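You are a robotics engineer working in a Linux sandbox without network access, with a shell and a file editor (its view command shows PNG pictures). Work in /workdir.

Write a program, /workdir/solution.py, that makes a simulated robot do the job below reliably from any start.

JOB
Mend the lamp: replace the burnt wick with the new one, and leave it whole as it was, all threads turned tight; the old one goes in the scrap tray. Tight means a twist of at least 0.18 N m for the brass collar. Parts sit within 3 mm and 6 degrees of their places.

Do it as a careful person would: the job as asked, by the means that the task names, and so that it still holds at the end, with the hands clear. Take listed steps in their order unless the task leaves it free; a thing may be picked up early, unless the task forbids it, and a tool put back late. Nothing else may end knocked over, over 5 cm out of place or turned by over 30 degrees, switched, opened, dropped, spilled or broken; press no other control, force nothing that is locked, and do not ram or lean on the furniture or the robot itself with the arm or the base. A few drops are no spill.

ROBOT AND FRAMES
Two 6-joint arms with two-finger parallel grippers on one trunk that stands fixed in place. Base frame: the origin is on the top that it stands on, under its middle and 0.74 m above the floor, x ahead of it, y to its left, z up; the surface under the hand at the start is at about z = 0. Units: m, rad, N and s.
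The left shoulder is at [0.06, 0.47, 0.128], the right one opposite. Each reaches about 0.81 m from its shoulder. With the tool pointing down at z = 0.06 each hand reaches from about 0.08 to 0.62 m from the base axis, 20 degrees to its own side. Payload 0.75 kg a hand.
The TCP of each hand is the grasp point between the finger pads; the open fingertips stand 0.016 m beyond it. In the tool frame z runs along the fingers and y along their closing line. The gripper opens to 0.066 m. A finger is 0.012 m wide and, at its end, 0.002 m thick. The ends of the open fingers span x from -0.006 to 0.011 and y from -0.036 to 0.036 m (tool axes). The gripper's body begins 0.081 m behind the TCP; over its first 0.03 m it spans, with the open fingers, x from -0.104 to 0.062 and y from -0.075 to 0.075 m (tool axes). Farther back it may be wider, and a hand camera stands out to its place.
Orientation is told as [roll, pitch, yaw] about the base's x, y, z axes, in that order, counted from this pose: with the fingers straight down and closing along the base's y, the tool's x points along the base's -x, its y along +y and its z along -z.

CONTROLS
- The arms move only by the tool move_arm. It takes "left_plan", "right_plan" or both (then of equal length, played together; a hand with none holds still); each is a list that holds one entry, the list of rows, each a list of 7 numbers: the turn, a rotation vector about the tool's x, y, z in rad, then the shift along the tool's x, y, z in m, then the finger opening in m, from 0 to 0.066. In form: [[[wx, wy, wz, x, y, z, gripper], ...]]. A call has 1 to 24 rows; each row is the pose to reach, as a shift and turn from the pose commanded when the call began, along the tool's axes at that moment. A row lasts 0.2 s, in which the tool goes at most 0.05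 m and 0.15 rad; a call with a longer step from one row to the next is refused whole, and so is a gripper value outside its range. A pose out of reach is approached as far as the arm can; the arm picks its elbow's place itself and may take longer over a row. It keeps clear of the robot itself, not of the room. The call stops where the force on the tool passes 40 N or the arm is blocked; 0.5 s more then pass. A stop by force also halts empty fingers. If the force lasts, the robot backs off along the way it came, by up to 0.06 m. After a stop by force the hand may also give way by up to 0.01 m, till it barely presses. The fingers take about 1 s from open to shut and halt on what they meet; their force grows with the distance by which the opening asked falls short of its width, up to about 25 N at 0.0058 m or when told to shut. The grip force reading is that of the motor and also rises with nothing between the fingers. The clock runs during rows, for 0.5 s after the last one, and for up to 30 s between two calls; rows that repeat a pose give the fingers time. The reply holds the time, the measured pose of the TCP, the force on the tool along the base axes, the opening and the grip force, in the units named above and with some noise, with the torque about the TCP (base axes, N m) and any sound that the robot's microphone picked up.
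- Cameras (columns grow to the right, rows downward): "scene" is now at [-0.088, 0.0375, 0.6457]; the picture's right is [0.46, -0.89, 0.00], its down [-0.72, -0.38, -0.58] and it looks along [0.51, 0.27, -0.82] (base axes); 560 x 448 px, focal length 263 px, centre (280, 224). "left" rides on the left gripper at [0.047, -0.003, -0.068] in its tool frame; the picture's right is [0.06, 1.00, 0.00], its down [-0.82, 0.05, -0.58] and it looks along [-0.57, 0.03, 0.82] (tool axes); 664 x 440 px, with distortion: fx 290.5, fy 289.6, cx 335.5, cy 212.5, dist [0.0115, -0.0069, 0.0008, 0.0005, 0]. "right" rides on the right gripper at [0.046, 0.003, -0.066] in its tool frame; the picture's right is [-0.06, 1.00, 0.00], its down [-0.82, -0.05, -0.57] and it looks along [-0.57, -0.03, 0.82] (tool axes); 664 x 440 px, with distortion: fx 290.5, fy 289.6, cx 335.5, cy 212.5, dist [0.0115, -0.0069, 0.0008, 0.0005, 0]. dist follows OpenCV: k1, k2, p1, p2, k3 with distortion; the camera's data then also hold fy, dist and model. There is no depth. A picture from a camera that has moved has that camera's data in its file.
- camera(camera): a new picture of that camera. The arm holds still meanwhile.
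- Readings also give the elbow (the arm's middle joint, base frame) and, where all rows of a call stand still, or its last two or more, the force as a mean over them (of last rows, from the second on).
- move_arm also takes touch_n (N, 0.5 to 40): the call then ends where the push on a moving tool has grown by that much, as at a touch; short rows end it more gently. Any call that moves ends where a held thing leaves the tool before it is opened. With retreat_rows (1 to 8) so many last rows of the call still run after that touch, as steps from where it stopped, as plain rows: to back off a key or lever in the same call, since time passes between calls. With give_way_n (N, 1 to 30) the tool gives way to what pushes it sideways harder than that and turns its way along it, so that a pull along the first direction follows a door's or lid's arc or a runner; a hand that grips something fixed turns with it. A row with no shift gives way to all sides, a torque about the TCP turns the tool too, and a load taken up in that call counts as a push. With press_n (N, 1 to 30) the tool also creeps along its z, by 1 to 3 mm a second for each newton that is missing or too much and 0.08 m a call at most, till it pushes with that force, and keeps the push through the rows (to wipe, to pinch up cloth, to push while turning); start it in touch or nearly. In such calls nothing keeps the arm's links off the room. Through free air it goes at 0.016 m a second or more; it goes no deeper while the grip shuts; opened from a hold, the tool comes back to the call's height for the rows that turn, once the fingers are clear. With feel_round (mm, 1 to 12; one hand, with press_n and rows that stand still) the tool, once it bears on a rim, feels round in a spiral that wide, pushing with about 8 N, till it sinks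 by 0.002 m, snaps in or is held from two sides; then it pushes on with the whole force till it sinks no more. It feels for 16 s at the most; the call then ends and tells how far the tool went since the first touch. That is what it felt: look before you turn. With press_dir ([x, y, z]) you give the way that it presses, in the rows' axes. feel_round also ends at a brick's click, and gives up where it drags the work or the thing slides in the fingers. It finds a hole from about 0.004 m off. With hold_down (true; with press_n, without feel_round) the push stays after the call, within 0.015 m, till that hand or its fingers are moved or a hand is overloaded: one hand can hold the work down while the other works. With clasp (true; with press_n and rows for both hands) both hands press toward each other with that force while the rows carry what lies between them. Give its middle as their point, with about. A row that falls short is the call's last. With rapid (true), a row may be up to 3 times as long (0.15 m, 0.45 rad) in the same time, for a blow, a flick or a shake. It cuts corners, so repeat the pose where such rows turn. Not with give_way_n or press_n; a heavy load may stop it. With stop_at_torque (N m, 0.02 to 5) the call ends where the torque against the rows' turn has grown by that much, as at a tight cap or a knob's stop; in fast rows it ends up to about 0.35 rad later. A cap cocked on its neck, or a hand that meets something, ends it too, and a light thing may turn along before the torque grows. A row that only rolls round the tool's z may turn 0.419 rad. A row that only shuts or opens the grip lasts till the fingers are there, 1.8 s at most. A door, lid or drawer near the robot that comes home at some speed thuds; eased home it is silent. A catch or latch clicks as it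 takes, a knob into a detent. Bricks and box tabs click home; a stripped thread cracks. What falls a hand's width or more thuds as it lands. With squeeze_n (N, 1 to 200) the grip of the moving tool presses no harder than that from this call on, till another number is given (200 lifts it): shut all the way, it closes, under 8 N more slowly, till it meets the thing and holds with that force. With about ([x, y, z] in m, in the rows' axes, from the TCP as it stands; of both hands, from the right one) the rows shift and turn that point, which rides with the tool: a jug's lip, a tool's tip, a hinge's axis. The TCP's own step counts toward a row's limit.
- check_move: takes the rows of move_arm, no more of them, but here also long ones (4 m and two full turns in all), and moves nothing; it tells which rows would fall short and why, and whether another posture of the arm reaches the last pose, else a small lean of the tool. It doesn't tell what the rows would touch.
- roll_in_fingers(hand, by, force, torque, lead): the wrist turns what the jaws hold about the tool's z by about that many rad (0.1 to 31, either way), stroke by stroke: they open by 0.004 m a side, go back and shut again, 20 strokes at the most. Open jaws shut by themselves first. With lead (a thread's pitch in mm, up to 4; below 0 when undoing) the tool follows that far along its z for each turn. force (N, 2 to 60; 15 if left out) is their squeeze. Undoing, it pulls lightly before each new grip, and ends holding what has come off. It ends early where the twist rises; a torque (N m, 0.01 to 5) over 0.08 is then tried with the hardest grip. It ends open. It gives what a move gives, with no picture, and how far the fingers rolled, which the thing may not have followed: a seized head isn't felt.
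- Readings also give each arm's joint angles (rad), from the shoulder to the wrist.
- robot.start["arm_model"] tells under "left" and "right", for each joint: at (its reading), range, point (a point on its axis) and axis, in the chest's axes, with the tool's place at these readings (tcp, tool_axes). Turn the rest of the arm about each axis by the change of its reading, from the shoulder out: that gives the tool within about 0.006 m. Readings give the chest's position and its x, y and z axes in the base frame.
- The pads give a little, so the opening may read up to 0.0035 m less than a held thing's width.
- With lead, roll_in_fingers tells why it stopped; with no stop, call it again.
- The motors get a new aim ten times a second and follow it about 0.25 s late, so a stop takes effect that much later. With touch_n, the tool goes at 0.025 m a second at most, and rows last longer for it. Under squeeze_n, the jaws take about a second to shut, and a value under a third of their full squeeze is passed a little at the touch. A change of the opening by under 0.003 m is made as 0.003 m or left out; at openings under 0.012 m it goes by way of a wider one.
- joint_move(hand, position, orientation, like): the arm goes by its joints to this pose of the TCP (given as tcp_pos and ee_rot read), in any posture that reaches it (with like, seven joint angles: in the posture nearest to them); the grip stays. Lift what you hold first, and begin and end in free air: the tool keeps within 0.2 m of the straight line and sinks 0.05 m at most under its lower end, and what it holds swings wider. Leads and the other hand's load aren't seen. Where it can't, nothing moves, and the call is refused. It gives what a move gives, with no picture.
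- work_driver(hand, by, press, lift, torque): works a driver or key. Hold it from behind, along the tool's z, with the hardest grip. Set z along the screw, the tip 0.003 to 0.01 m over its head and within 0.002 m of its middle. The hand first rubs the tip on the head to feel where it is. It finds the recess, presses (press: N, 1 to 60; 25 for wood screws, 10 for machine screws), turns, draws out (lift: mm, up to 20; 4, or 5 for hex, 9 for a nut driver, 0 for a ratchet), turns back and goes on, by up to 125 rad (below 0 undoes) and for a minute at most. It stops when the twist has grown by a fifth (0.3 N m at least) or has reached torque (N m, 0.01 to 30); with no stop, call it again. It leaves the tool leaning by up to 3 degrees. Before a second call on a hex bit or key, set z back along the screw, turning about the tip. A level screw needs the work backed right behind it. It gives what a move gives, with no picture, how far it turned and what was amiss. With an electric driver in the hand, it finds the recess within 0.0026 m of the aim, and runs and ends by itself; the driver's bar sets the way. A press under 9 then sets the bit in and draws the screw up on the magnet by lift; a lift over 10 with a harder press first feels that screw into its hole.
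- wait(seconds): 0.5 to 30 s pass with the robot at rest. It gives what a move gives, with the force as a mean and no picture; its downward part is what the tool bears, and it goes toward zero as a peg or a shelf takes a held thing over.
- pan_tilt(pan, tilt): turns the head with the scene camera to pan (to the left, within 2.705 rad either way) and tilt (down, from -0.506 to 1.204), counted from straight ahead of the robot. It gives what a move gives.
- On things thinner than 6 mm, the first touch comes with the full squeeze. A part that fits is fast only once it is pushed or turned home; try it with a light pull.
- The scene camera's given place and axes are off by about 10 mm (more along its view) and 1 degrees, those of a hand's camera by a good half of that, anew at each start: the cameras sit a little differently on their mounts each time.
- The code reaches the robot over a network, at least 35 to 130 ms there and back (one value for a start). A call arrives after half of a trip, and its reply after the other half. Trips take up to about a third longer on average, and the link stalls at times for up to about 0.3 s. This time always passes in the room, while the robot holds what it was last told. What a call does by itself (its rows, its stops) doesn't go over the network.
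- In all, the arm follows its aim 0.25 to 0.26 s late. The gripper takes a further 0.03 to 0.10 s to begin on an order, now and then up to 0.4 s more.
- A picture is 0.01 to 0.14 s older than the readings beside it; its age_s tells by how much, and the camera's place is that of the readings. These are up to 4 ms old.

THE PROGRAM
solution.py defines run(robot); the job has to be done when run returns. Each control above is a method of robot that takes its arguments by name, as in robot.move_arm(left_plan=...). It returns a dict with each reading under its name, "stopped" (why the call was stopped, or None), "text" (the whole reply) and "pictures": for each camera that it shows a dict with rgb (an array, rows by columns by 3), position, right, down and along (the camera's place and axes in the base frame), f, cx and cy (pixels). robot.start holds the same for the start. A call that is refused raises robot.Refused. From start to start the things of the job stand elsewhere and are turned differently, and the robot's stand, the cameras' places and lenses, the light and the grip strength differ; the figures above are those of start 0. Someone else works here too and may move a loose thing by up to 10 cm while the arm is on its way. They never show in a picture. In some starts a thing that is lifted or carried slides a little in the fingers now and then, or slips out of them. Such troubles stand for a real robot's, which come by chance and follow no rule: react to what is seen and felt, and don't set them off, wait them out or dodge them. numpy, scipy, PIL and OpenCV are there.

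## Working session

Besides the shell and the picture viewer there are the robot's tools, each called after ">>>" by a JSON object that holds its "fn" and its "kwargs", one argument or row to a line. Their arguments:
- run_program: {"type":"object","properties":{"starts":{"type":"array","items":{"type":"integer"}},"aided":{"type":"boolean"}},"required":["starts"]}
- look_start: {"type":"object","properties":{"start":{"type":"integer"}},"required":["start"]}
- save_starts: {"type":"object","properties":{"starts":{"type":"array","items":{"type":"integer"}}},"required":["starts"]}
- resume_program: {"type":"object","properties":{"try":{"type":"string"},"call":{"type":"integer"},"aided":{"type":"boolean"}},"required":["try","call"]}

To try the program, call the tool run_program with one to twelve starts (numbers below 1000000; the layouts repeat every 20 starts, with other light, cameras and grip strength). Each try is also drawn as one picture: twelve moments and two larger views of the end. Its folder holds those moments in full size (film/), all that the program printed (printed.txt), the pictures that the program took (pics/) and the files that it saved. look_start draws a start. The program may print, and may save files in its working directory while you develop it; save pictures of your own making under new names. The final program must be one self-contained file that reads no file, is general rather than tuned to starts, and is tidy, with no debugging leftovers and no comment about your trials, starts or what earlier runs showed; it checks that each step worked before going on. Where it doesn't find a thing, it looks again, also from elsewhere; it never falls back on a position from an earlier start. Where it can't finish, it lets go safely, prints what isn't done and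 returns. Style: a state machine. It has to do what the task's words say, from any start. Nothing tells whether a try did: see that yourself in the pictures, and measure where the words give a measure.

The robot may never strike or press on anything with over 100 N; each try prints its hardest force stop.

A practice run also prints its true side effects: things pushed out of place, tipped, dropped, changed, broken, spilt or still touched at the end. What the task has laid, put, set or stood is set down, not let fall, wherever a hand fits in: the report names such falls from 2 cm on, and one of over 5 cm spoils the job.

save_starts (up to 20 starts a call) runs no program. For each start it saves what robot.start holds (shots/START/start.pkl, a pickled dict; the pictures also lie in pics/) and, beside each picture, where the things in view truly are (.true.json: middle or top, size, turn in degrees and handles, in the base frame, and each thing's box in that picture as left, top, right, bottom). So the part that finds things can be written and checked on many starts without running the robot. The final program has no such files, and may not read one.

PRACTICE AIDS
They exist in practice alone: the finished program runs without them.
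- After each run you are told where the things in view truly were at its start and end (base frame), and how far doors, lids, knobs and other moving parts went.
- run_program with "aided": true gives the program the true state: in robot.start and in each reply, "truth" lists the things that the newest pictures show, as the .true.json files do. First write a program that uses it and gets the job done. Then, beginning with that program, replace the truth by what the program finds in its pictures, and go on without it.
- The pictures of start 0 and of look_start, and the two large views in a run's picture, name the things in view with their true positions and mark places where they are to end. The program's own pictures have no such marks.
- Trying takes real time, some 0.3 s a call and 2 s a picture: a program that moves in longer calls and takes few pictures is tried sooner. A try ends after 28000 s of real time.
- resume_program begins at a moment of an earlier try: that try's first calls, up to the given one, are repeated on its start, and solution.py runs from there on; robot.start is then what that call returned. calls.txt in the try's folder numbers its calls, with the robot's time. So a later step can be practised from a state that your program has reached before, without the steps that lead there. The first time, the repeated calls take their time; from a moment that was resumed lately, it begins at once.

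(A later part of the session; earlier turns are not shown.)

View /workdir/pics/m.png

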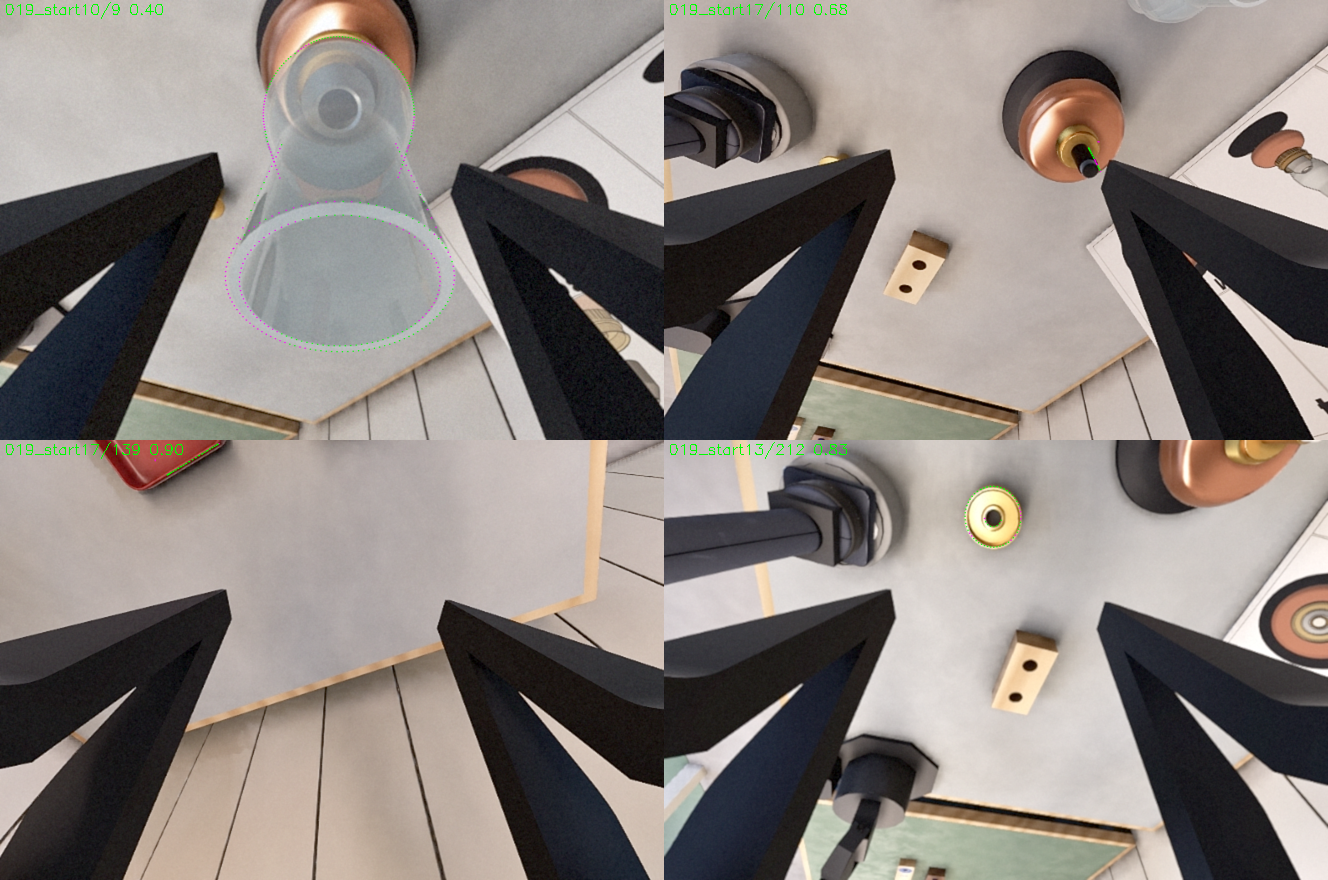

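```bash
cd /workdir; wc -l src/*.py dev/*.py | tail -50; cat src/a_vision.py
```

```text
    41 dev/bundle.py
    32 dev/common.py
    94 dev/dbg.py
    30 dev/dbg0.py
    26 dev/e1.py
    26 dev/e2.py
    47 dev/e3.py
    41 dev/e4.py
    17 dev/e5.py
    37 dev/e6.py
    21 dev/e7.py
    21 dev/e8.py
    12 dev/eh.py
    99 dev/eng.py
    11 dev/mont.py
    12 dev/names.py
     0 dev/setshapes.py
     7 dev/shapes.py
    10 dev/t1.py
    19 dev/t10.py
    31 dev/t11.py
     5 dev/t12.py
     5 dev/t13.py
    22 dev/t14.py
    29 dev/t15.py
     9 dev/t16.py
    13 dev/t17.py
    17 dev/t18.py
    16 dev/t2.py
    25 dev/t20.py
    15 dev/t21.py
    22 dev/t22.py
    19 dev/t23.py
     6 dev/t24.py
     9 dev/t25.py
    16 dev/t26.py
     8 dev/t27.py
    14 dev/t28.py
    18 dev/t29.py
    55 dev/t3.py
    28 dev/t30.py
    10 dev/t31.py
    23 dev/t4.py
    14 dev/t5.py
    26 dev/t6.py
    55 dev/t7.py
    19 dev/t8.py
    24 dev/t9.py
    13 dev/vt.py
  2776 total
from itertools import product

import cv2
import numpy as np
from scipy.spatial.transform import Rotation

UP = np.array([0.0, 0.0, 1.0])


# ---------------------------------------------------------------- geometry

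def unit(v):
    return v / (np.linalg.norm(v, axis=-1, keepdims=True) + 1e-12)


def turn(vector):
    return Rotation.from_rotvec(vector).as_matrix()


def turn_of(matrix):
    return Rotation.from_matrix(matrix).as_rotvec()


def swing(a, b):
    """The shortest turn that takes direction a to direction b."""
    a, b = unit(a), unit(b)
    normal = np.cross(a, b)
    if np.linalg.norm(normal) < 1e-9 and a @ b < 0:
        return turn(np.pi * unit(np.cross(a, [a[1] + 0.3, a[2] + 0.5, a[0]])))
    return turn(unit(normal) * np.arctan2(np.linalg.norm(normal), a @ b))


def angle(a, b):
    return float(np.arccos(np.clip(unit(a) @ unit(b), -1, 1)))


class Pose:
    """A rigid motion: a turn R, then a shift p."""

    def __init__(self, R=np.eye(3), p=(0, 0, 0)):
        self.R, self.p = np.array(R, float), np.array(p, float)

    def __matmul__(self, other):
        return Pose(self.R @ other.R, self.R @ other.p + self.p)

    def __call__(self, points):
        return np.asarray(points) @ self.R.T + self.p

    @property
    def inv(self):
        return Pose(self.R.T, -self.R.T @ self.p)

    @property
    def axis(self):
        return self.R[:, 2]

    def shifted(self, by):
        return Pose(self.R, self.p + by)

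    def turned(self, R, about):
        return Pose(R @ self.R, R @ (self.p - about) + about)


# ------------------------------------------------------------------ shapes

# What tells the inside of an outline from its outside, as weights on L*a*b*.
NONE, ANY, DARK, RED, YELLOW, BRIGHT = range(6)
CUES = np.array([[0, 0, 0], [0, 0, 0], [-1, 0, 0], [0.2, 1.6, 0.4], [0, 0, 1.6], [1, 0, 0]], np.float32)


class Turned:
    """A turned part. Its profile runs outward and up: radius and height in mm,
    the cue of an outline there, and the cue of a crease that shows on the face."""

    def __init__(self, profile, clear=False):
        rows = np.array([tuple(row) + (NONE,) * (4 - len(row)) for row in profile], float)
        self.rz, self.cue, self.crease = rows[:, :2] / 1000, rows[:, 2].astype(int), rows[:, 3].astype(int)
        self.clear = clear
        run = np.roll(self.rz, -1, 0) - self.rz
        self.normal = unit(np.c_[run[:, 1], -run[:, 0]])
        self.radius, self.height = self.rz.max(0)
        a = np.linspace(0, 2 * np.pi, 16, endpoint=False)
        self.hull = np.vstack([np.c_[r * np.cos(a), r * np.sin(a), np.full(16, z)] for r, z in self.rz])
        grid = np.zeros((int(self.height * 4000) + 3, int(self.radius * 4000) + 3), np.uint8)
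        cv2.fillPoly(grid, [np.int32(np.round(self.rz * 4000)) + [0, 1]], 1)
        self.grid = cv2.erode(grid, np.ones((3, 3), np.uint8)).astype(bool)

    def edges(self, eye, step):
        """Rows of point, tangent, outward normal and cue for the edges that face the eye."""
        rho, bearing, h = np.hypot(eye[0], eye[1]) + 1e-9, np.arctan2(eye[1], eye[0]), eye[2]
        rows = []
        for i, (r, z) in enumerate(self.rz):
            if not (self.cue[i] or self.crease[i]):
                continue
            before, after = self.normal[i - 1], self.normal[i]
            count = max(12, int(2 * np.pi * r / step))
            a = (np.arange(count) + 0.5) * 2 * np.pi / count
            faces = [n[0] * (rho * np.cos(a) - r) + n[1] * (h - z) > 0 for n in (before, after)]
            outline = (faces[0] != faces[1]) & (before[0] * after[1] > before[1] * after[0])
            cue = np.where(outline, self.cue[i], self.crease[i] * (faces[0] & faces[1]))
            c, s, one = np.cos(a + bearing), np.sin(a + bearing), np.ones(count)
            n = before + after
            rows.append(np.c_[r * c, r * s, z * one, -s, c, 0 * one, n[0] * c, n[0] * s, n[1] * one, cue][cue > 0])
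            j = (i + 1) % len(self.rz)
            if not (self.cue[i] and self.cue[j]) or after[0] < 1e-3:
                continue
            cosine = (r + after[1] * (z - h) / after[0]) / rho
            if abs(cosine) >= 1:
                continue
            for a in bearing + np.arccos(cosine) * np.array([1, -1]):
                lift = np.array([[np.cos(a), np.sin(a), 0], [0, 0, 1]])
                start, run = self.rz[i] @ lift, (self.rz[j] - self.rz[i]) @ lift
                count = int(round(np.linalg.norm(np.cross(run, unit(eye - start))) / step))
                share = (np.arange(count) + 0.5) / max(count, 1)
                rest = np.r_[unit(run), after @ lift, self.cue[i]]
                rows.append(np.c_[start + np.outer(share, run), np.tile(rest, (count, 1))])
        return np.vstack(rows) if rows else np.zeros((0, 10))

    def hides(self, points, eye):
        """Which of the points lie behind this part, seen from the eye."""
        if self.clear or not len(points):
            return np.zeros(len(points), bool)
        t = np.r_[np.arange(0.0015, 0.02, 0.00075), np.arange(0.02, 0.2, 0.0015)]
        ray = points[:, None] + unit(eye - points)[:, None] * t[:, None]
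        r = (np.hypot(ray[..., 0], ray[..., 1]) * 4000 + 0.5).astype(int)
        z = np.floor(ray[..., 2] * 4000 + 1.5).astype(int)
        near = (r < self.grid.shape[1]) & (z >= 0) & (z < self.grid.shape[0])
        near &= t < np.linalg.norm(eye - points, axis=1)[:, None]
        return (near & self.grid[z * near, r * near]).any(1)


class Stack:
    """Turned parts on one axis, each at its height. Screens only hide what lies behind them."""

    def __init__(self, *layers, screens=()):
        self.layers, self.screens = layers, tuple(screens)
        self.radius = max(part.radius for part, _ in layers)
        self.height = max(part.height + z for part, z in layers)

    def edges(self, eye, step):
        rows = [part.edges(eye - z * UP, step) for part, z in self.layers]
        for block, (_, z) in zip(rows, self.layers):
            block[:, 2] += z
        rows = np.vstack(rows)
        for part, z in self.layers + self.screens:
            rows = rows[~part.hides(rows[:, :3] - z * UP, eye - z * UP)]
        return rows


class Lines:
    """Straight edges, each as start, end, outward normal (mm) and cue."""

    def __init__(self, lines):
        self.lines = [(np.array(a) / 1000, np.array(b) / 1000, n, cue) for a, b, n, cue in lines]

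    def edges(self, eye, step):
        rows = []
        for a, b, normal, cue in self.lines:
            count = max(3, int(np.linalg.norm(b - a) / step))
            share = (np.arange(count) + 0.5) / count
            rows.append(np.c_[a + np.outer(share, b - a), np.tile(np.r_[unit(b - a), normal, cue], (count, 1))])
        return np.vstack(rows)


# ---------------------------------------------------------------- pictures

class Picture:
    """One picture. Points are given in the camera's axes (right, down, along)."""

    def __init__(self, data):
        self.rgb = np.ascontiguousarray(data["rgb"], np.uint8)
        self.size = np.array(self.rgb.shape[1::-1])
        self.f = np.array([data["f"], data.get("fy", data["f"])], float)
        self.centre = np.array([data["cx"], data["cy"]], float)
        self.dist = np.array(data.get("dist", np.zeros(5)), float)
        u, _, v = np.linalg.svd(np.array([data["right"], data["down"], data["along"]], float).T)
        self.pose = Pose(u @ v, data["position"])
        lab = cv2.cvtColor(self.rgb.astype(np.float32) / 255, cv2.COLOR_RGB2Lab)
        self.lab = cv2.GaussianBlur(lab, (0, 0), 0.7)
        self.free = np.ones(self.rgb.shape[:2], np.uint8)
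        self.slot = None

    def pixels(self, points):
        depth = np.maximum(points[..., 2], 1e-3)
        x, y = points[..., 0] / depth, points[..., 1] / depth
        k1, k2, p1, p2, k3 = self.dist
        r2 = np.minimum(x * x + y * y, 3.0)
        radial = 1 + r2 * (k1 + r2 * (k2 + r2 * k3))
        return self.centre + self.f * np.stack([x * radial + 2 * p1 * x * y + p2 * (r2 + 2 * x * x),
                                                y * radial + 2 * p2 * x * y + p1 * (r2 + 2 * y * y)], -1)

    def rays(self, pixels):
        K = np.array([[self.f[0], 0, self.centre[0]], [0, self.f[1], self.centre[1]], [0, 0, 1]])
        flat = cv2.undistortPoints(np.asarray(pixels, float).reshape(-1, 1, 2), K, self.dist).reshape(-1, 2)
        return np.c_[flat, np.ones(len(flat))]

    def sample(self, pixels, image=None):
        at = pixels.astype(np.float32)
        return cv2.remap(self.lab if image is None else image, at[..., 0], at[..., 1], cv2.INTER_LINEAR,
                         borderMode=cv2.BORDER_REPLICATE)

    def frames(self, pixels):
        return ((pixels > 3) & (pixels < self.size - 4)).all(-1)

    def shows(self, pixels):
        at = np.clip(np.round(pixels), 0, self.size - 1).astype(int)
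        return self.frames(pixels) & (self.free[at[..., 1], at[..., 0]] > 0)

    def cover(self, points, margin=3):
        """Leave out what lies behind the convex hull of these points."""
        hull = cv2.convexHull(np.int32(np.clip(self.pixels(points), -3000, 3000)))
        cv2.fillConvexPoly(self.free, hull, 0)
        cv2.polylines(self.free, [hull], True, 0, 2 * margin)

    def trace(self, model, pose, spacing=3.0, masked=True):
        """The model's visible edges: points, pixels, outward normals and cues."""
        eye = pose.inv.p
        distance = max(np.linalg.norm(eye - UP * getattr(model, "height", 0) / 2), 0.05)
        rows = model.edges(eye, spacing * distance / self.f[0])
        points = pose(rows[:, :3])
        at = self.pixels(points)
        along = unit(self.pixels(points + 1e-4 * rows[:, 3:6] @ pose.R.T) - at)
        normal = np.c_[along[:, 1], -along[:, 0]]
        outward = ((self.pixels(points + 1e-4 * rows[:, 6:9] @ pose.R.T) - at) * normal).sum(1)
        normal *= np.where(outward < 0, -1, 1)[:, None]
        keep = self.shows(at) if masked else self.frames(at)
        if self.slot:
            tool, gap = self.slot
            inside = tool.inv(points)
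            keep |= (np.abs(inside[:, 1]) < gap / 2) & (inside[:, 2] < 0.016) & self.frames(at)
        keep &= points[:, 2] > 0.01
        return points[keep], at[keep], normal[keep], rows[keep, 9].astype(int)

    def snap(self, at, normal, cue, reach):
        """Offset along the normal to the likeliest edge near each pixel, and its contrast."""
        t = np.arange(-2 * reach - 2, 2 * reach + 2.01, 0.5)
        line = at[:, None] + normal[:, None] * t[:, None]
        side = 1.2 * np.c_[-normal[:, 1], normal[:, 0]][:, None]
        colour = (self.sample(line - side) + self.sample(line) + self.sample(line + side)) / 3
        fall, t = colour[:, :-2] - colour[:, 2:], t[1:-1]
        contrast = np.linalg.norm(fall, axis=2)
        signed = np.einsum("ntc,nc->nt", fall, CUES[cue])
        contrast = np.where((cue == ANY)[:, None], contrast, np.clip(2 * signed, 0, contrast))
        peak = (contrast[:, 1:-1] >= contrast[:, :-2]) & (contrast[:, 1:-1] > contrast[:, 2:])
        merit = peak * np.sqrt(contrast[:, 1:-1]) * np.exp(-0.5 * (t[1:-1] / reach) ** 2)
        best, row = merit.argmax(1) + 1, np.arange(len(at))
        a, b, c = (contrast[row, best + k] for k in (-1, 0, 1))
        found = merit.max(1) > 0
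        return (t[best] + 0.25 * (a - c) / np.minimum(a - 2 * b + c, -1e-6)) * found, b * found


class Fit:
    """A model's pose in a picture. Support is the share of its edges that the picture bears out."""

    def __init__(self, pose, support=0.0, count=0, strain=0.0):
        self.pose, self.support, self.count, self.strain = pose, support, count, strain
        self.merit = support * min(1.0, count / 40) - 0.01 * strain


def refine(picture, model, pose, guess, pivot, shift, tilt, reaches=(3, 2, 1.5, 1, 1)):
    """Draw the model's edges onto the picture's. The guess holds it softly: its pivot to
    within shift and its turn to within tilt, each one number or one for each of its axes."""
    axes = np.kron(np.eye(2), guess.R)
    stiffness = axes / np.r_[np.ones(3) * tilt, np.ones(3) * shift] ** 2 @ axes.T

    def strayed():
        return np.r_[turn_of(pose.R @ guess.R.T), pose(pivot) - guess(pivot)]

    for reach in reaches + (None,):
        points, at, normal, cue = picture.trace(model, pose)
        if len(at) < 12:
            return Fit(pose)
        offset, contrast = picture.snap(at, normal, cue, reach or 1)
        trust = contrast ** 2 / (contrast ** 2 + 4)
        if reach is None:
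            support = float(np.mean(trust * np.exp(-0.5 * (offset / 0.7) ** 2)))
            return Fit(pose, support, len(at), float(strayed() @ stiffness @ strayed()))
        slope = normal * picture.f / points[:, 2:]
        slope = np.c_[slope, -(slope * points[:, :2]).sum(1) / points[:, 2]]
        J = np.c_[np.cross(points - pose(pivot), slope), slope]
        x, away = np.zeros(6), strayed()
        for _ in range(6):
            weight = trust / (1 + ((offset - J @ x) / (0.5 * reach)) ** 2) / reach ** 2
            x = np.linalg.solve(J.T @ (J * weight[:, None]) + stiffness, J.T @ (weight * offset) - stiffness @ away)
        pose = pose.turned(turn(x[:3]), pose(pivot)).shifted(x[3:])


def edge_maps(picture, aim, focal, half):
    """Look along aim with a new focal length and rate, for every cue and each of
    16 directions, how well an edge of that kind shows at each pixel."""
    u = np.arange(-half, half + 1) / focal
    rays = np.stack(np.broadcast_arrays(u[None, :], u[:, None], 1.0), -1)
    at = picture.pixels(rays @ aim.T)
    smooth = cv2.GaussianBlur(picture.lab, (0, 0), max(0.3, 0.55 * picture.f[0] / focal))
    colour = picture.sample(at, smooth)
    gx, gy = (cv2.Sobel(colour, cv2.CV_32F, k, 1 - k) / 8 for k in (1, 0))
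    total = (gx * gx + gy * gy).sum(2) + 4
    shown = picture.shows(at)
    maps = np.zeros((len(CUES), 16) + total.shape, np.float32)
    for k in range(16):
        fall = -(np.float32(np.cos(k * np.pi / 8)) * gx + np.float32(np.sin(k * np.pi / 8)) * gy)
        energy = (fall * fall).sum(2)
        rating = np.clip(4 * energy / (total - 3.99) - 3, 0, 1) * energy / total
        for cue in range(1, len(CUES)):
            sign = 1 if cue == ANY else np.clip(2 * (fall @ CUES[cue]) / np.sqrt(energy + 1e-6), 0, 1)
            maps[cue, k] = np.where(shown, rating * sign, 0.25)
        maps[:, k] = [0.5 * (m + cv2.dilate(m, np.ones((3, 3), np.uint8))) for m in maps[:, k]]
    return maps


def template(points, normal, cue, aim, most):
    """Some of the traced edge points, with their directions in the maps that look along aim."""
    pick = np.linspace(0, len(points) - 1, min(len(points), most)).astype(int)
    flat = points[pick] @ aim
    along = np.c_[-normal[pick, 1], normal[pick, 0], np.zeros(len(pick))] @ aim
    along = along[:, :2] - flat[:, :2] / flat[:, 2:] * along[:, 2:]
    return points[pick], np.round(np.arctan2(-along[:, 0], along[:, 1]) * 8 / np.pi).astype(int) % 16, cue[pick]


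def locate(picture, model, guess, shift, tilt):
    """Find a turned model near a guess of its pose. Along and about its own axes, the
    guess may be off by about shift (m) and tilt (rad)."""
    shift, tilt, pivot = np.ones(3) * shift, np.ones(3) * tilt, UP * model.height / 2
    middle = guess(pivot)
    distance = np.linalg.norm(middle)
    points, _, normal, cue = picture.trace(model, guess, 2.0)
    if len(points) < 12:
        return Fit(guess)
    aim = swing(UP, middle)
    spreads = np.linalg.norm(aim.T @ guess.R * shift, axis=1)
    flat = points @ aim
    span = np.abs(flat[:, :2] / flat[:, 2:]).max()
    focal = min(picture.f[0] * 0.8, 45 / span)
    window = int(np.clip(2.5 * spreads[:2].max() / distance * focal, 3, 60))
    half = int(1.5 * span * focal) + window + 6
    maps = np.lib.stride_tricks.sliding_window_view(edge_maps(picture, aim, focal, half), (2 * window + 1,) * 2, (2, 3))
    points, heading, cue = template(points, normal, cue, aim, 140)
    arms = points - middle

    def steps(extent, per_pixel):
        count = min(int(extent / per_pixel / 1.5 + 0.5), 6)
        return np.linspace(-extent, extent, 2 * count + 1) if count else [0.0]

    lever = np.percentile(np.abs(arms @ aim[:, 2]), 90) + 1e-3
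    u = np.arange(-window, window + 1) / focal
    rays = np.stack(np.broadcast_arrays(u[None, :], u[:, None], 1.0), -1) @ aim.T
    trials = []
    for depth in steps(2.5 * spreads[2], distance / focal / span):
        penalty = (((rays * (distance + depth) - middle) @ guess.R / np.maximum(shift, 0.0015)) ** 2).sum(2)
        for a, b in product(*(steps(2 * extent, distance / focal / lever) for extent in tilt[:2])):
            lean = turn(guess.R @ [a, b, 0])
            seen = arms @ lean.T @ aim + UP * (distance + depth)
            at = np.round(seen[:, :2] / np.maximum(seen[:, 2:], 0.01) * focal).astype(int)
            at = np.clip(at + half - window, 0, 2 * (half - window))
            score = maps[cue, heading, at[:, 1], at[:, 0]].mean(0)
            score -= 0.004 * (penalty + (a / tilt[0]) ** 2 + (b / tilt[1]) ** 2)
            best = np.unravel_index(score.argmax(), score.shape)
            trials.append((score[best], lean, depth, rays[best]))
    trials.sort(key=lambda trial: -trial[0])
    starts, fits = [], []
    for _, lean, depth, ray in trials[:60]:
        pose = guess.turned(lean, middle).shifted(aim[:, 2] * depth).turned(swing(middle, ray), np.zeros(3))
        marks = picture.pixels(pose(np.array([[0, 0, 0], [0, 0, model.height], [model.radius, 0, pivot[2]]])))
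        if len(starts) < 4 and all(np.abs(marks - other).max() > 3 for other in starts):
            starts.append(marks)
            fits.append(refine(picture, model, pose, guess, pivot, shift, tilt))
    fits.append(refine(picture, model, guess, guess, pivot, shift, tilt))
    best = max(fits, key=lambda fit: fit.merit).pose
    for lean in 0.03 * np.array([[1, 0, 0], [-1, 0, 0], [0, 1, 0], [0, -1, 0]]):
        pose = best.turned(turn(best.R @ lean), best(pivot))
        fits.append(refine(picture, model, pose, guess, pivot, shift, tilt, (2, 1.5, 1, 1)))
    return max(fits, key=lambda fit: fit.merit)


def search(picture, camera, model, rests, centre, radius):
    """Fits of a thing that rests on the table, in one of the given ways, within
    radius of centre. The best comes first."""
    view, size = camera.inv, max(model.height, 2 * model.radius)
    distance = np.linalg.norm(view(centre))
    focal = min(picture.f[0], 50 * distance / size)
    aim = swing(UP, view(centre))
    half = int(min(focal * (1.3 * radius + size) / distance, 1.1 * focal))
    maps = edge_maps(picture, aim, focal, half)
    cell = 0.14 * distance
    u = np.arange(-cell / 2, cell / 2, 1.2 * distance / focal)
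    shifts = np.stack(np.meshgrid(u, u, [0]), -1).reshape(-1, 3) @ view.R.T
    u = cell * np.arange(-int(radius / cell + 0.5), int(radius / cell + 0.5) + 1)
    trials = []
    for offset in np.stack(np.meshgrid(u, u, [0]), -1).reshape(-1, 3):
        if np.linalg.norm(offset) > radius + cell / 2:
            continue
        for rest in rests:
            pose = view @ rest.shifted(centre * [1, 1, 0] + offset)
            points, _, normal, cue = picture.trace(model, pose, 2.0, masked=False)
            if len(points) < 12:
                continue
            points, heading, cue = template(points, normal, cue, aim, 60)
            seen = (points + shifts[:, None]) @ aim
            at = np.clip(np.round(seen[..., :2] / np.maximum(seen[..., 2:], 0.01) * focal) + half, 0, 2 * half)
            score = maps[cue, heading, at[..., 1].astype(int), at[..., 0].astype(int)].mean(1)
            trials.append((score.max(), pose.shifted(shifts[score.argmax()])))
    trials.sort(key=lambda trial: -trial[0])
    pivot, starts = UP * model.height / 2, []
    for _, pose in trials[:80]:
        if len(starts) < 8 and all(np.linalg.norm(pose(pivot) - other(pivot)) > size / 3
                                   or angle(pose.axis, other.axis) > 1 for other in starts):
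            starts.append(pose)
    fits = [refine(picture, model, pose, pose, pivot, 0.02 * distance, 0.06, (2, 1.5, 1, 1)) for pose in starts]
    return sorted(fits, key=lambda fit: -fit.merit)


def plan_view(picture, camera, centre, radius, height):
    """The picture laid onto a level plane in 3 mm cells: their places, colours and whether they show."""
    u = np.arange(-radius, radius, 0.003)
    places = np.stack(np.broadcast_arrays(centre[0] + u[:, None], centre[1] + u[None, :], height), -1)
    seen = camera.inv(places)
    at = picture.pixels(seen)
    return places, picture.sample(at), picture.shows(at) & (seen[..., 2] > 0.3 * np.linalg.norm(seen, axis=2))


def find_red(picture, camera, centre, radius):
    """The middle of the broadest patch of the scrap tray's red, if it has the tray's size."""
    places, colour, shown = plan_view(picture, camera, centre, radius, 0.015)
    light, a, b = colour.transpose(2, 0, 1)
    red = (shown & (a > 4 + 0.45 * light) & (a > 0.9 * b)).astype(np.uint8)
    red = cv2.morphologyEx(red, cv2.MORPH_CLOSE, np.ones((5, 5), np.uint8))
    red = cv2.morphologyEx(red, cv2.MORPH_OPEN, np.ones((3, 3), np.uint8))
    count, labels = cv2.connectedComponents(red)
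    best = (0, None)
    for patch in (places[labels == label][:, :2] for label in range(1, count)):
        middle, size, _ = cv2.minAreaRect(np.float32(patch * 1000))
        if 90 < min(size) < 135 and 125 < max(size) < 180 and len(patch) > best[0]:
            best = (len(patch), np.r_[middle, 0] / 1000)
    return best[1]
```

```bash
cd /workdir; cat src/b_shapes.py src/c_kin.py src/d_hand.py
```

```text
from a_vision import *


# ------------------------------------------------------- the lamp and hands

BASE = Turned([(0, 0, NONE), (66, 0, DARK), (66, 6.5, DARK), (40, 12, NONE), (14, 22, NONE), (14, 34, NONE),
               (29.8, 37.4, RED), (41.9, 44.9, RED), (47.2, 50.8, RED), (51, 60.3, RED), (49.9, 66, RED),
               (46.1, 74.6, RED), (41.4, 80.1, RED), (18, 86, YELLOW), (18, 98, YELLOW), (17.2, 100, YELLOW),
               (11.1, 100, ANY, ANY), (11, 70, NONE), (0, 70, NONE)])
COLLAR = Turned([(19, 0, NONE), (23, 0, NONE), (23, 13, NONE), (27, 14.6, YELLOW), (28.4, 15.9, YELLOW),
                 (26.6, 17, NONE), (27.5, 28, YELLOW), (26.5, 28, ANY, ANY), (24.7, 25.8, ANY), (24.7, 16, NONE, ANY),
                 (12.5, 16, NONE, ANY), (12, 19, NONE), (11, 21, NONE), (8.8, 20.8, ANY, ANY), (8.8, 13, NONE),
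                 (19, 13, NONE)])
CONE = Turned([(0, 0, NONE), (17.5, 0, ANY), (17.5, 24.5, ANY, ANY), (11, 35, ANY), (8.9, 35, ANY, ANY), (8, 30, NONE),
               (0, 30, NONE)])
CHIMNEY = Turned([(22, 0, NONE), (24, 0, NONE), (23.7, 14, ANY), (28.3, 38.4, ANY), (29, 54.8, ANY), (26.3, 64.5, ANY),
                  (17.4, 91.7, ANY), (18.6, 135, ANY, ANY), (16.4, 135, ANY, ANY), (15.4, 92, NONE), (27, 53, NONE),
                  (22, 14, NONE)], clear=True)
NEW_WICK, OLD_WICK = (
    Turned([(0, 0, NONE), (7.4, 0, YELLOW), (8.5, 2.2, YELLOW), (8.5, 28, YELLOW), (16, 28.5, ANY), (16, 31, ANY, ANY),
            (7.5, 31, cue), (7.5, 60, cue, ANY), (6.2, 60, cue), (6.2, 66.5, cue), (4.9, 68, cue), (0, 68, NONE)])
    for cue in (ANY, DARK))


def finger_edges(gap):
    """The straight edges of both fingers in the tool's axes."""
    lines = []
    for side in (-1, 1):
        y = side * gap * 500
        lines += [((6.5, y, 16), (-3.1, y, 16), (0, -side, 1), DARK),
                  ((-3.1, y, 16), (-14.6, y, -52), (-1, -side, 0), DARK),
                  ((7.6, y + side, 14.1), (19.2, y + side * 13.1, -31.9), (1, side, 0), DARK)]
    return Lines(lines)


def finger_blocks(gap):
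    """Convex blocks that make up both fingers, as corner points in the tool's axes."""
    blade = [(7, 0, 16), (-3.1, 0, 16), (7, 1, 16), (22, 0, -44), (22, 16, -44), (-16, 0, -60), (-16, 16, -44)]
    knuckle = [(x, y, z) for x, z in ((22, -42), (28, -48), (30.5, -55), (28, -62), (-16, -60)) for y in (0, 30)]
    return [(np.array(block) / 1000 + [0, gap / 2, 0]) * [1, side, 1] for block in (blade, knuckle) for side in (-1, 1)]


def find_fingers(picture, guess, gap):
    """Where the tool truly lies in the axes of its camera."""
    model = finger_edges(gap)
    light = cv2.GaussianBlur(np.log(picture.lab[..., 0] + 10), (0, 0), 2.5)
    slope = np.dstack([cv2.Sobel(light, cv2.CV_32F, k, 1 - k) for k in (1, 0)]) / 8
    slope /= np.linalg.norm(slope, axis=2, keepdims=True) + 0.04
    points, _, normal, _ = picture.trace(model, guess, 6)
    across, deep = np.arange(-0.015, 0.0151, 0.001), np.arange(-0.022, 0.0221, 0.002)
    shifts = np.stack(np.meshgrid(across, across, deep), -1).reshape(-1, 3)
    score = (picture.sample(picture.pixels(points + shifts[:, None]), slope) * normal).sum(2).mean(1)
    return refine(picture, model, guess.shifted(shifts[score.argmax()]), guess, np.zeros(3), 0.006, 0.012,
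                  (4, 3, 2, 1.5, 1, 1))
from b_shapes import *


# -------------------------------------------------------------------- arms

TOOL_DOWN = np.diag([-1.0, 1.0, -1.0])


def tool_pose(reply, side):
    return Pose(Rotation.from_euler("xyz", reply[side + "_ee_rot"]).as_matrix() @ TOOL_DOWN, reply[side + "_tcp_pos"])


def twist(start, end):
    """The shift and turn, in base axes, that take one pose to another."""
    return np.r_[end.p - start.p, turn_of(end.R @ start.R.T)]


def twisted(pose, by):
    return Pose(turn(by[3:]) @ pose.R, pose.p + by[:3])


class Chain:
    """The joints of one arm."""

    def __init__(self, start, side):
        model = start["arm_model"][side]
        chest = Pose(np.array(start["chest axes"], float).T, start["chest position"])
        self.used = [i for i, axis in enumerate(model["axis"]) if np.any(axis)]
        self.rest = np.array(model["at"])[self.used]
        self.limits = np.array(model["range"])[self.used]
        self.points = chest(np.array(model["point"])[self.used])
        self.axes = unit(np.array(model["axis"])[self.used]) @ chest.R.T
        u, _, v = np.linalg.svd(np.array(model["tool_axes"]).T)
        self.tool = chest @ Pose(u @ v, model["tcp"])
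        self.shoulder = self.points[1]

    def forward(self, angles):
        """The tool's pose, its Jacobian and the joints' places."""
        carried, points, axes = Pose(), [], []
        for point, axis, by in zip(self.points, self.axes, angles - self.rest):
            points.append(carried(point))
            axes.append(carried.R @ axis)
            carried = carried.turned(turn(axes[-1] * by), points[-1])
        tool = carried @ self.tool
        return tool, np.r_[np.cross(axes, tool.p - np.array(points)).T, np.array(axes).T], np.array(points)

    def solve(self, goal, angles):
        """Joint angles near the given ones that reach the goal, or None."""
        for _ in range(60):
            tool, J, _ = self.forward(angles)
            miss = twist(tool, goal)
            if np.abs(miss).max() < 1e-5:
                return angles
            step = np.linalg.solve(J.T @ J + 1e-5 * np.eye(len(angles)), J.T @ miss)
            angles = np.clip(angles + step * min(1, 0.3 / np.abs(step).max()), *self.limits.T)
        return None
from c_kin import *


OPEN = 0.066
STIFFNESS = np.array([125.0, 160.0])  # of shoulder and elbow, N m per rad


class Trouble(Exception):
    """A step did not go as it should. Thing is what has to be looked for anew, starting at place."""

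    def __init__(self, message, thing=None, place=None):
        super().__init__(message)
        self.thing, self.place = thing, place


class Hand:
    """One arm with its gripper and camera. Poses are true ones, as far as the
    arm's joint offsets are known from what its camera has seen."""

    def __init__(self, robot, side):
        self.robot, self.side = robot, side
        self.chain = Chain(robot.start, side)
        self.offsets = np.zeros(6)
        self.sightings, self.era = [], 0
        self.take(robot.start)
        self.command = self.chain.forward(self.angles - self.friction(self.read)[0])[0]
        self.doubt = np.full(6, 0.01 ** 2)  # variance of each joint's command
        self.opening = self.gap
        self.fingers = self.mount = None  # the tool in the camera's axes: as first seen, and as refitted
        self.part = None                  # what the hand holds
        self.grip = self.load = None      # its pose in the camera's axes: as it was taken, and as last seen

    def take(self, reply):
        self.reply = reply
        self.read = tool_pose(reply, self.side)
        self.gap = reply[self.side + "_finger_gap"]
        self.force = np.array(reply[self.side + "_ft_force"])
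        self.torque = np.array(reply[self.side + "_wrist_torque"])
        angles = np.array(reply[self.side + "_joint angles"])[self.chain.used]
        solved = self.chain.solve(self.read, angles)
        self.angles = angles if solved is None else solved

    @property
    def pose(self):
        return self.chain.forward(self.angles + self.offsets)[0]

    @property
    def camera(self):
        return self.pose @ self.mount.inv

    @property
    def held(self):
        """The held part's pose in the tool's axes."""
        return self.mount.inv @ self.load

    @property
    def spin(self):
        return self.angles[5]

    @property
    def bearing(self):
        """The upward push on the tool that the friction of shoulder and elbow does not explain."""
        _, J, joints = self.chain.forward(self.angles)
        levers = np.cross(J[3:, 1:3].T, joints[4] - joints[1:3])
        friction = STIFFNESS * self.friction(self.read)[1][1:3]
        return ((levers @ self.force + friction) / np.minimum(levers[:, 2], -0.1)).max()

    def upright(self, at, spin=0.0):
        """The tool pointing down at a point, facing away from the shoulder but for spin."""
        away = np.asarray(at) - self.chain.shoulder
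        return Pose(turn(UP * (np.arctan2(away[1], away[0]) + spin)) @ TOOL_DOWN, at)

    def spin_of(self, pose):
        facing = self.upright(pose.p).R[:, 1]
        return np.arctan2(np.cross(facing, pose.R[:, 1])[2], facing @ pose.R[:, 1])

    def radius(self, place):
        return np.linalg.norm((place - self.chain.shoulder)[:2])

    def ceiling(self, place):
        """How high the tool gets there, pointing down, with the elbow still bent."""
        return np.sqrt(max(0.6 ** 2 - self.radius(place) ** 2, 0)) - 0.07

    def reaches(self, place, spin, lean):
        """Whether the wrist can lean that far there, well within its stops and never straight."""
        angles = self.chain.solve(self.upright(place), np.r_[self.angles[:3], 0, 1, 0])
        for k in np.linspace(0.2, 2, 10):
            if angles is not None:
                pose = self.upright(place, spin * min(k, 1)) @ Pose(turn([0, lean * max(k - 1, 0), 0]))
                angles = self.chain.solve(pose, angles)
            if angles is None or angles[4] < 0.35 or np.abs(angles[:, None] - self.chain.limits).min() < 0.12:
                return False
        return True

    def friction(self, pose):
        """How far each joint sags behind its command, and how far it may stick to either side."""
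        reach = self.radius(pose.p)
        return (np.array([0, 0.042 * reach - 0.0035, 0.007, 0, 0, 0]),
                np.array([0.003, 0.0228 * reach + 0.0022, 0.008, 0.0025, 0.004, 0.003]))

    def move(self, *goals, step=0.03, free=True, **options):
        """Go along straight lines through the goals, each joint's command leading by its
        friction. What is missed in free air is made up for in later moves."""
        here, start = self.pose, self.angles + self.offsets
        angles, reached, heading, commands = start, start, np.zeros(6), []
        for goal in goals:
            whole = twist(here, goal)
            count = max(1, int(np.ceil(max(np.linalg.norm(whole[:3]) / step, np.linalg.norm(whole[3:]) / 0.12))))
            for k in range(1, count + 1):
                pose = twisted(here, whole * k / count)
                angles = self.chain.solve(pose, angles)
                if angles is None:
                    raise Trouble(f"a pose is out of the {self.side} arm's reach")
                heading = np.where(np.abs(angles - reached) > 0.001, np.sign(angles - reached), heading)
                reached = np.where((angles - reached) * heading > 0, angles, reached)
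                sag, play = self.friction(pose)
                aim = reached - self.offsets - sag + play * heading
                commands.append(self.chain.forward(aim)[0])
            here = goal
        self.follow(commands, **options)
        if free:
            surprise = self.angles + self.offsets - reached
            LOG(self, surprise, heading, reached - start, len(commands))  # DEV
            self.doubt += 0.0005 ** 2 + min(0.006 * np.linalg.norm((reached - start)[:5]), 0.004) ** 2
            self.doubt += np.maximum(np.abs(surprise) - 0.005, 0) ** 2
            gain = self.doubt / (self.doubt + 0.002 ** 2) * ((heading != 0) | (np.abs(surprise) > 0.005))
            self.doubt *= 1 - gain
            self.command = self.chain.forward(aim + gain * surprise)[0]

    def relax(self):
        """Stay in place with no joint pushing."""
        self.move(self.pose, free=False)

    def press(self, depth):
        self.move(self.pose.shifted(-UP * depth), free=False)

    def follow(self, commands, **options):
        poses, last = [], self.command
        for command in commands:
            whole = twist(last, command)
            count = max(1, int(np.ceil(max(np.linalg.norm(whole[:3]) / 0.048, np.linalg.norm(whole[3:]) / 0.145))))
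            poses += [twisted(last, whole * k / count) for k in range(1, count + 1)]
            last = command
        for first in range(0, len(poses), 24):
            if not self.send(poses[first:first + 24], **options):
                raise Trouble(f"the {self.side} arm stopped: {self.reply['stopped']}")

    def send(self, commands, **options):
        """One call. Tells whether it ran to its end."""
        start, steps = self.pose, [self.command.inv @ command for command in commands]
        rows = [np.r_[turn_of(step.R), step.p, self.opening].round(7).tolist() for step in steps]
        self.take(self.robot.move_arm(**{self.side + "_plan": [rows]}, **options))
        self.command = commands[-1]
        if self.reply["stopped"]:
            self.command, self.doubt = self.read, np.full(6, 0.006 ** 2)
        if self.part and not self.part.fills(self.gap):
            part, self.part = self.part, None
            raise Trouble(f"the {part.name} slipped out of the fingers", part, (start.p + self.pose.p) / 2)
        return not self.reply["stopped"]

    def settle(self, goal, within=0.001, step=0.02):
        """Go to a pose and correct until the readings show it."""
        for _ in range(4):
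            self.move(goal, step=step)
            miss = twist(self.pose, goal)
            if max(np.linalg.norm(miss[:2]), abs(miss[2]) / 2, np.linalg.norm(miss[3:5]) / 10) < within:
                break

    def roll(self, spin, step=0.4, **options):
        """Turn the last joint alone toward that reading, for one call."""
        by = np.clip(spin - self.spin, -24 * step, 24 * step)
        count = max(1, int(np.ceil(abs(by) / step - 1e-6)))
        return self.send([self.command @ Pose(turn(-UP * by * k / count)) for k in range(1, count + 1)], **options)

    def open(self, gap=OPEN):
        self.part, self.opening = None, gap
        self.send([self.command])

    def shut(self, part):
        self.relax()
        self.opening = 0.0
        self.era += 1
        self.send([self.command], squeeze_n=part.squeeze)
        if not part.fills(self.gap):
            raise Trouble(f"the fingers missed the {part.name}", part, self.pose.p)

    def look(self):
        picture = Picture(self.robot.camera(camera=self.side)["pictures"][self.side])
        if self.mount is None:
            fit = find_fingers(picture, picture.pose.inv @ self.read, self.gap)
            if fit.support < 0.6:
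                raise Trouble("the hand's camera does not show the fingers")
            self.fingers = self.mount = fit.pose
        for block in finger_blocks(self.gap):
            picture.cover(self.fingers(block))
        picture.slot = self.fingers, self.gap
        return picture

    def calibrate(self, name, seen, tilt_error):
        """Refit the joint offsets and the camera's mount to all the things that were
        seen upright on the table. Within one era a thing has not moved."""
        tool, J, _ = self.chain.forward(self.angles)
        thing = tool @ self.fingers.inv @ seen
        point = thing(UP * 0.06)
        turns = np.r_[J[3:].T, tool.R.T[:2], np.zeros((2, 3))]
        shifts = np.r_[J[:3].T, np.zeros((2, 3)), tool.R.T[:2]] + np.cross(turns, point - tool.p)
        self.sightings.append(((name, self.era), self.angles[:5], np.c_[shifts, np.cross(turns, thing.axis)[:, :2]].T,
                               np.r_[UP * 0.06 - point, -thing.axis[:2]], tilt_error))
        names = sorted({sighting[0] for sighting in self.sightings})
        spreads = np.array([0.01, 0.02, 0.03, 0.06, 0.06, 0.03, 0.008, 0.008, 0.0005, 0.0005])
        rows = [np.c_[np.diag(1 / spreads), np.zeros((10, 2 * len(names) + 1))]]
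        for name, angles, slopes, misses, tilt_error in self.sightings:
            places = np.zeros((5, 2 * len(names)))
            places[[0, 1], 2 * names.index(name) + np.arange(2)] = -1
            errors = np.r_[0.001, 0.001, 0.0015, tilt_error, tilt_error]
            errors *= 1 + 2 * np.linalg.norm(angles - self.angles[:5])
            rows.append(np.c_[slopes, places, misses] / errors[:, None])
        rows = np.vstack(rows)
        x = np.linalg.lstsq(rows[:, :-1], rows[:, -1], rcond=None)[0]
        self.offsets = x[:6]
        self.mount = self.fingers @ Pose(turn([*x[6:8], 0]), [*x[8:10], 0]).inv
```

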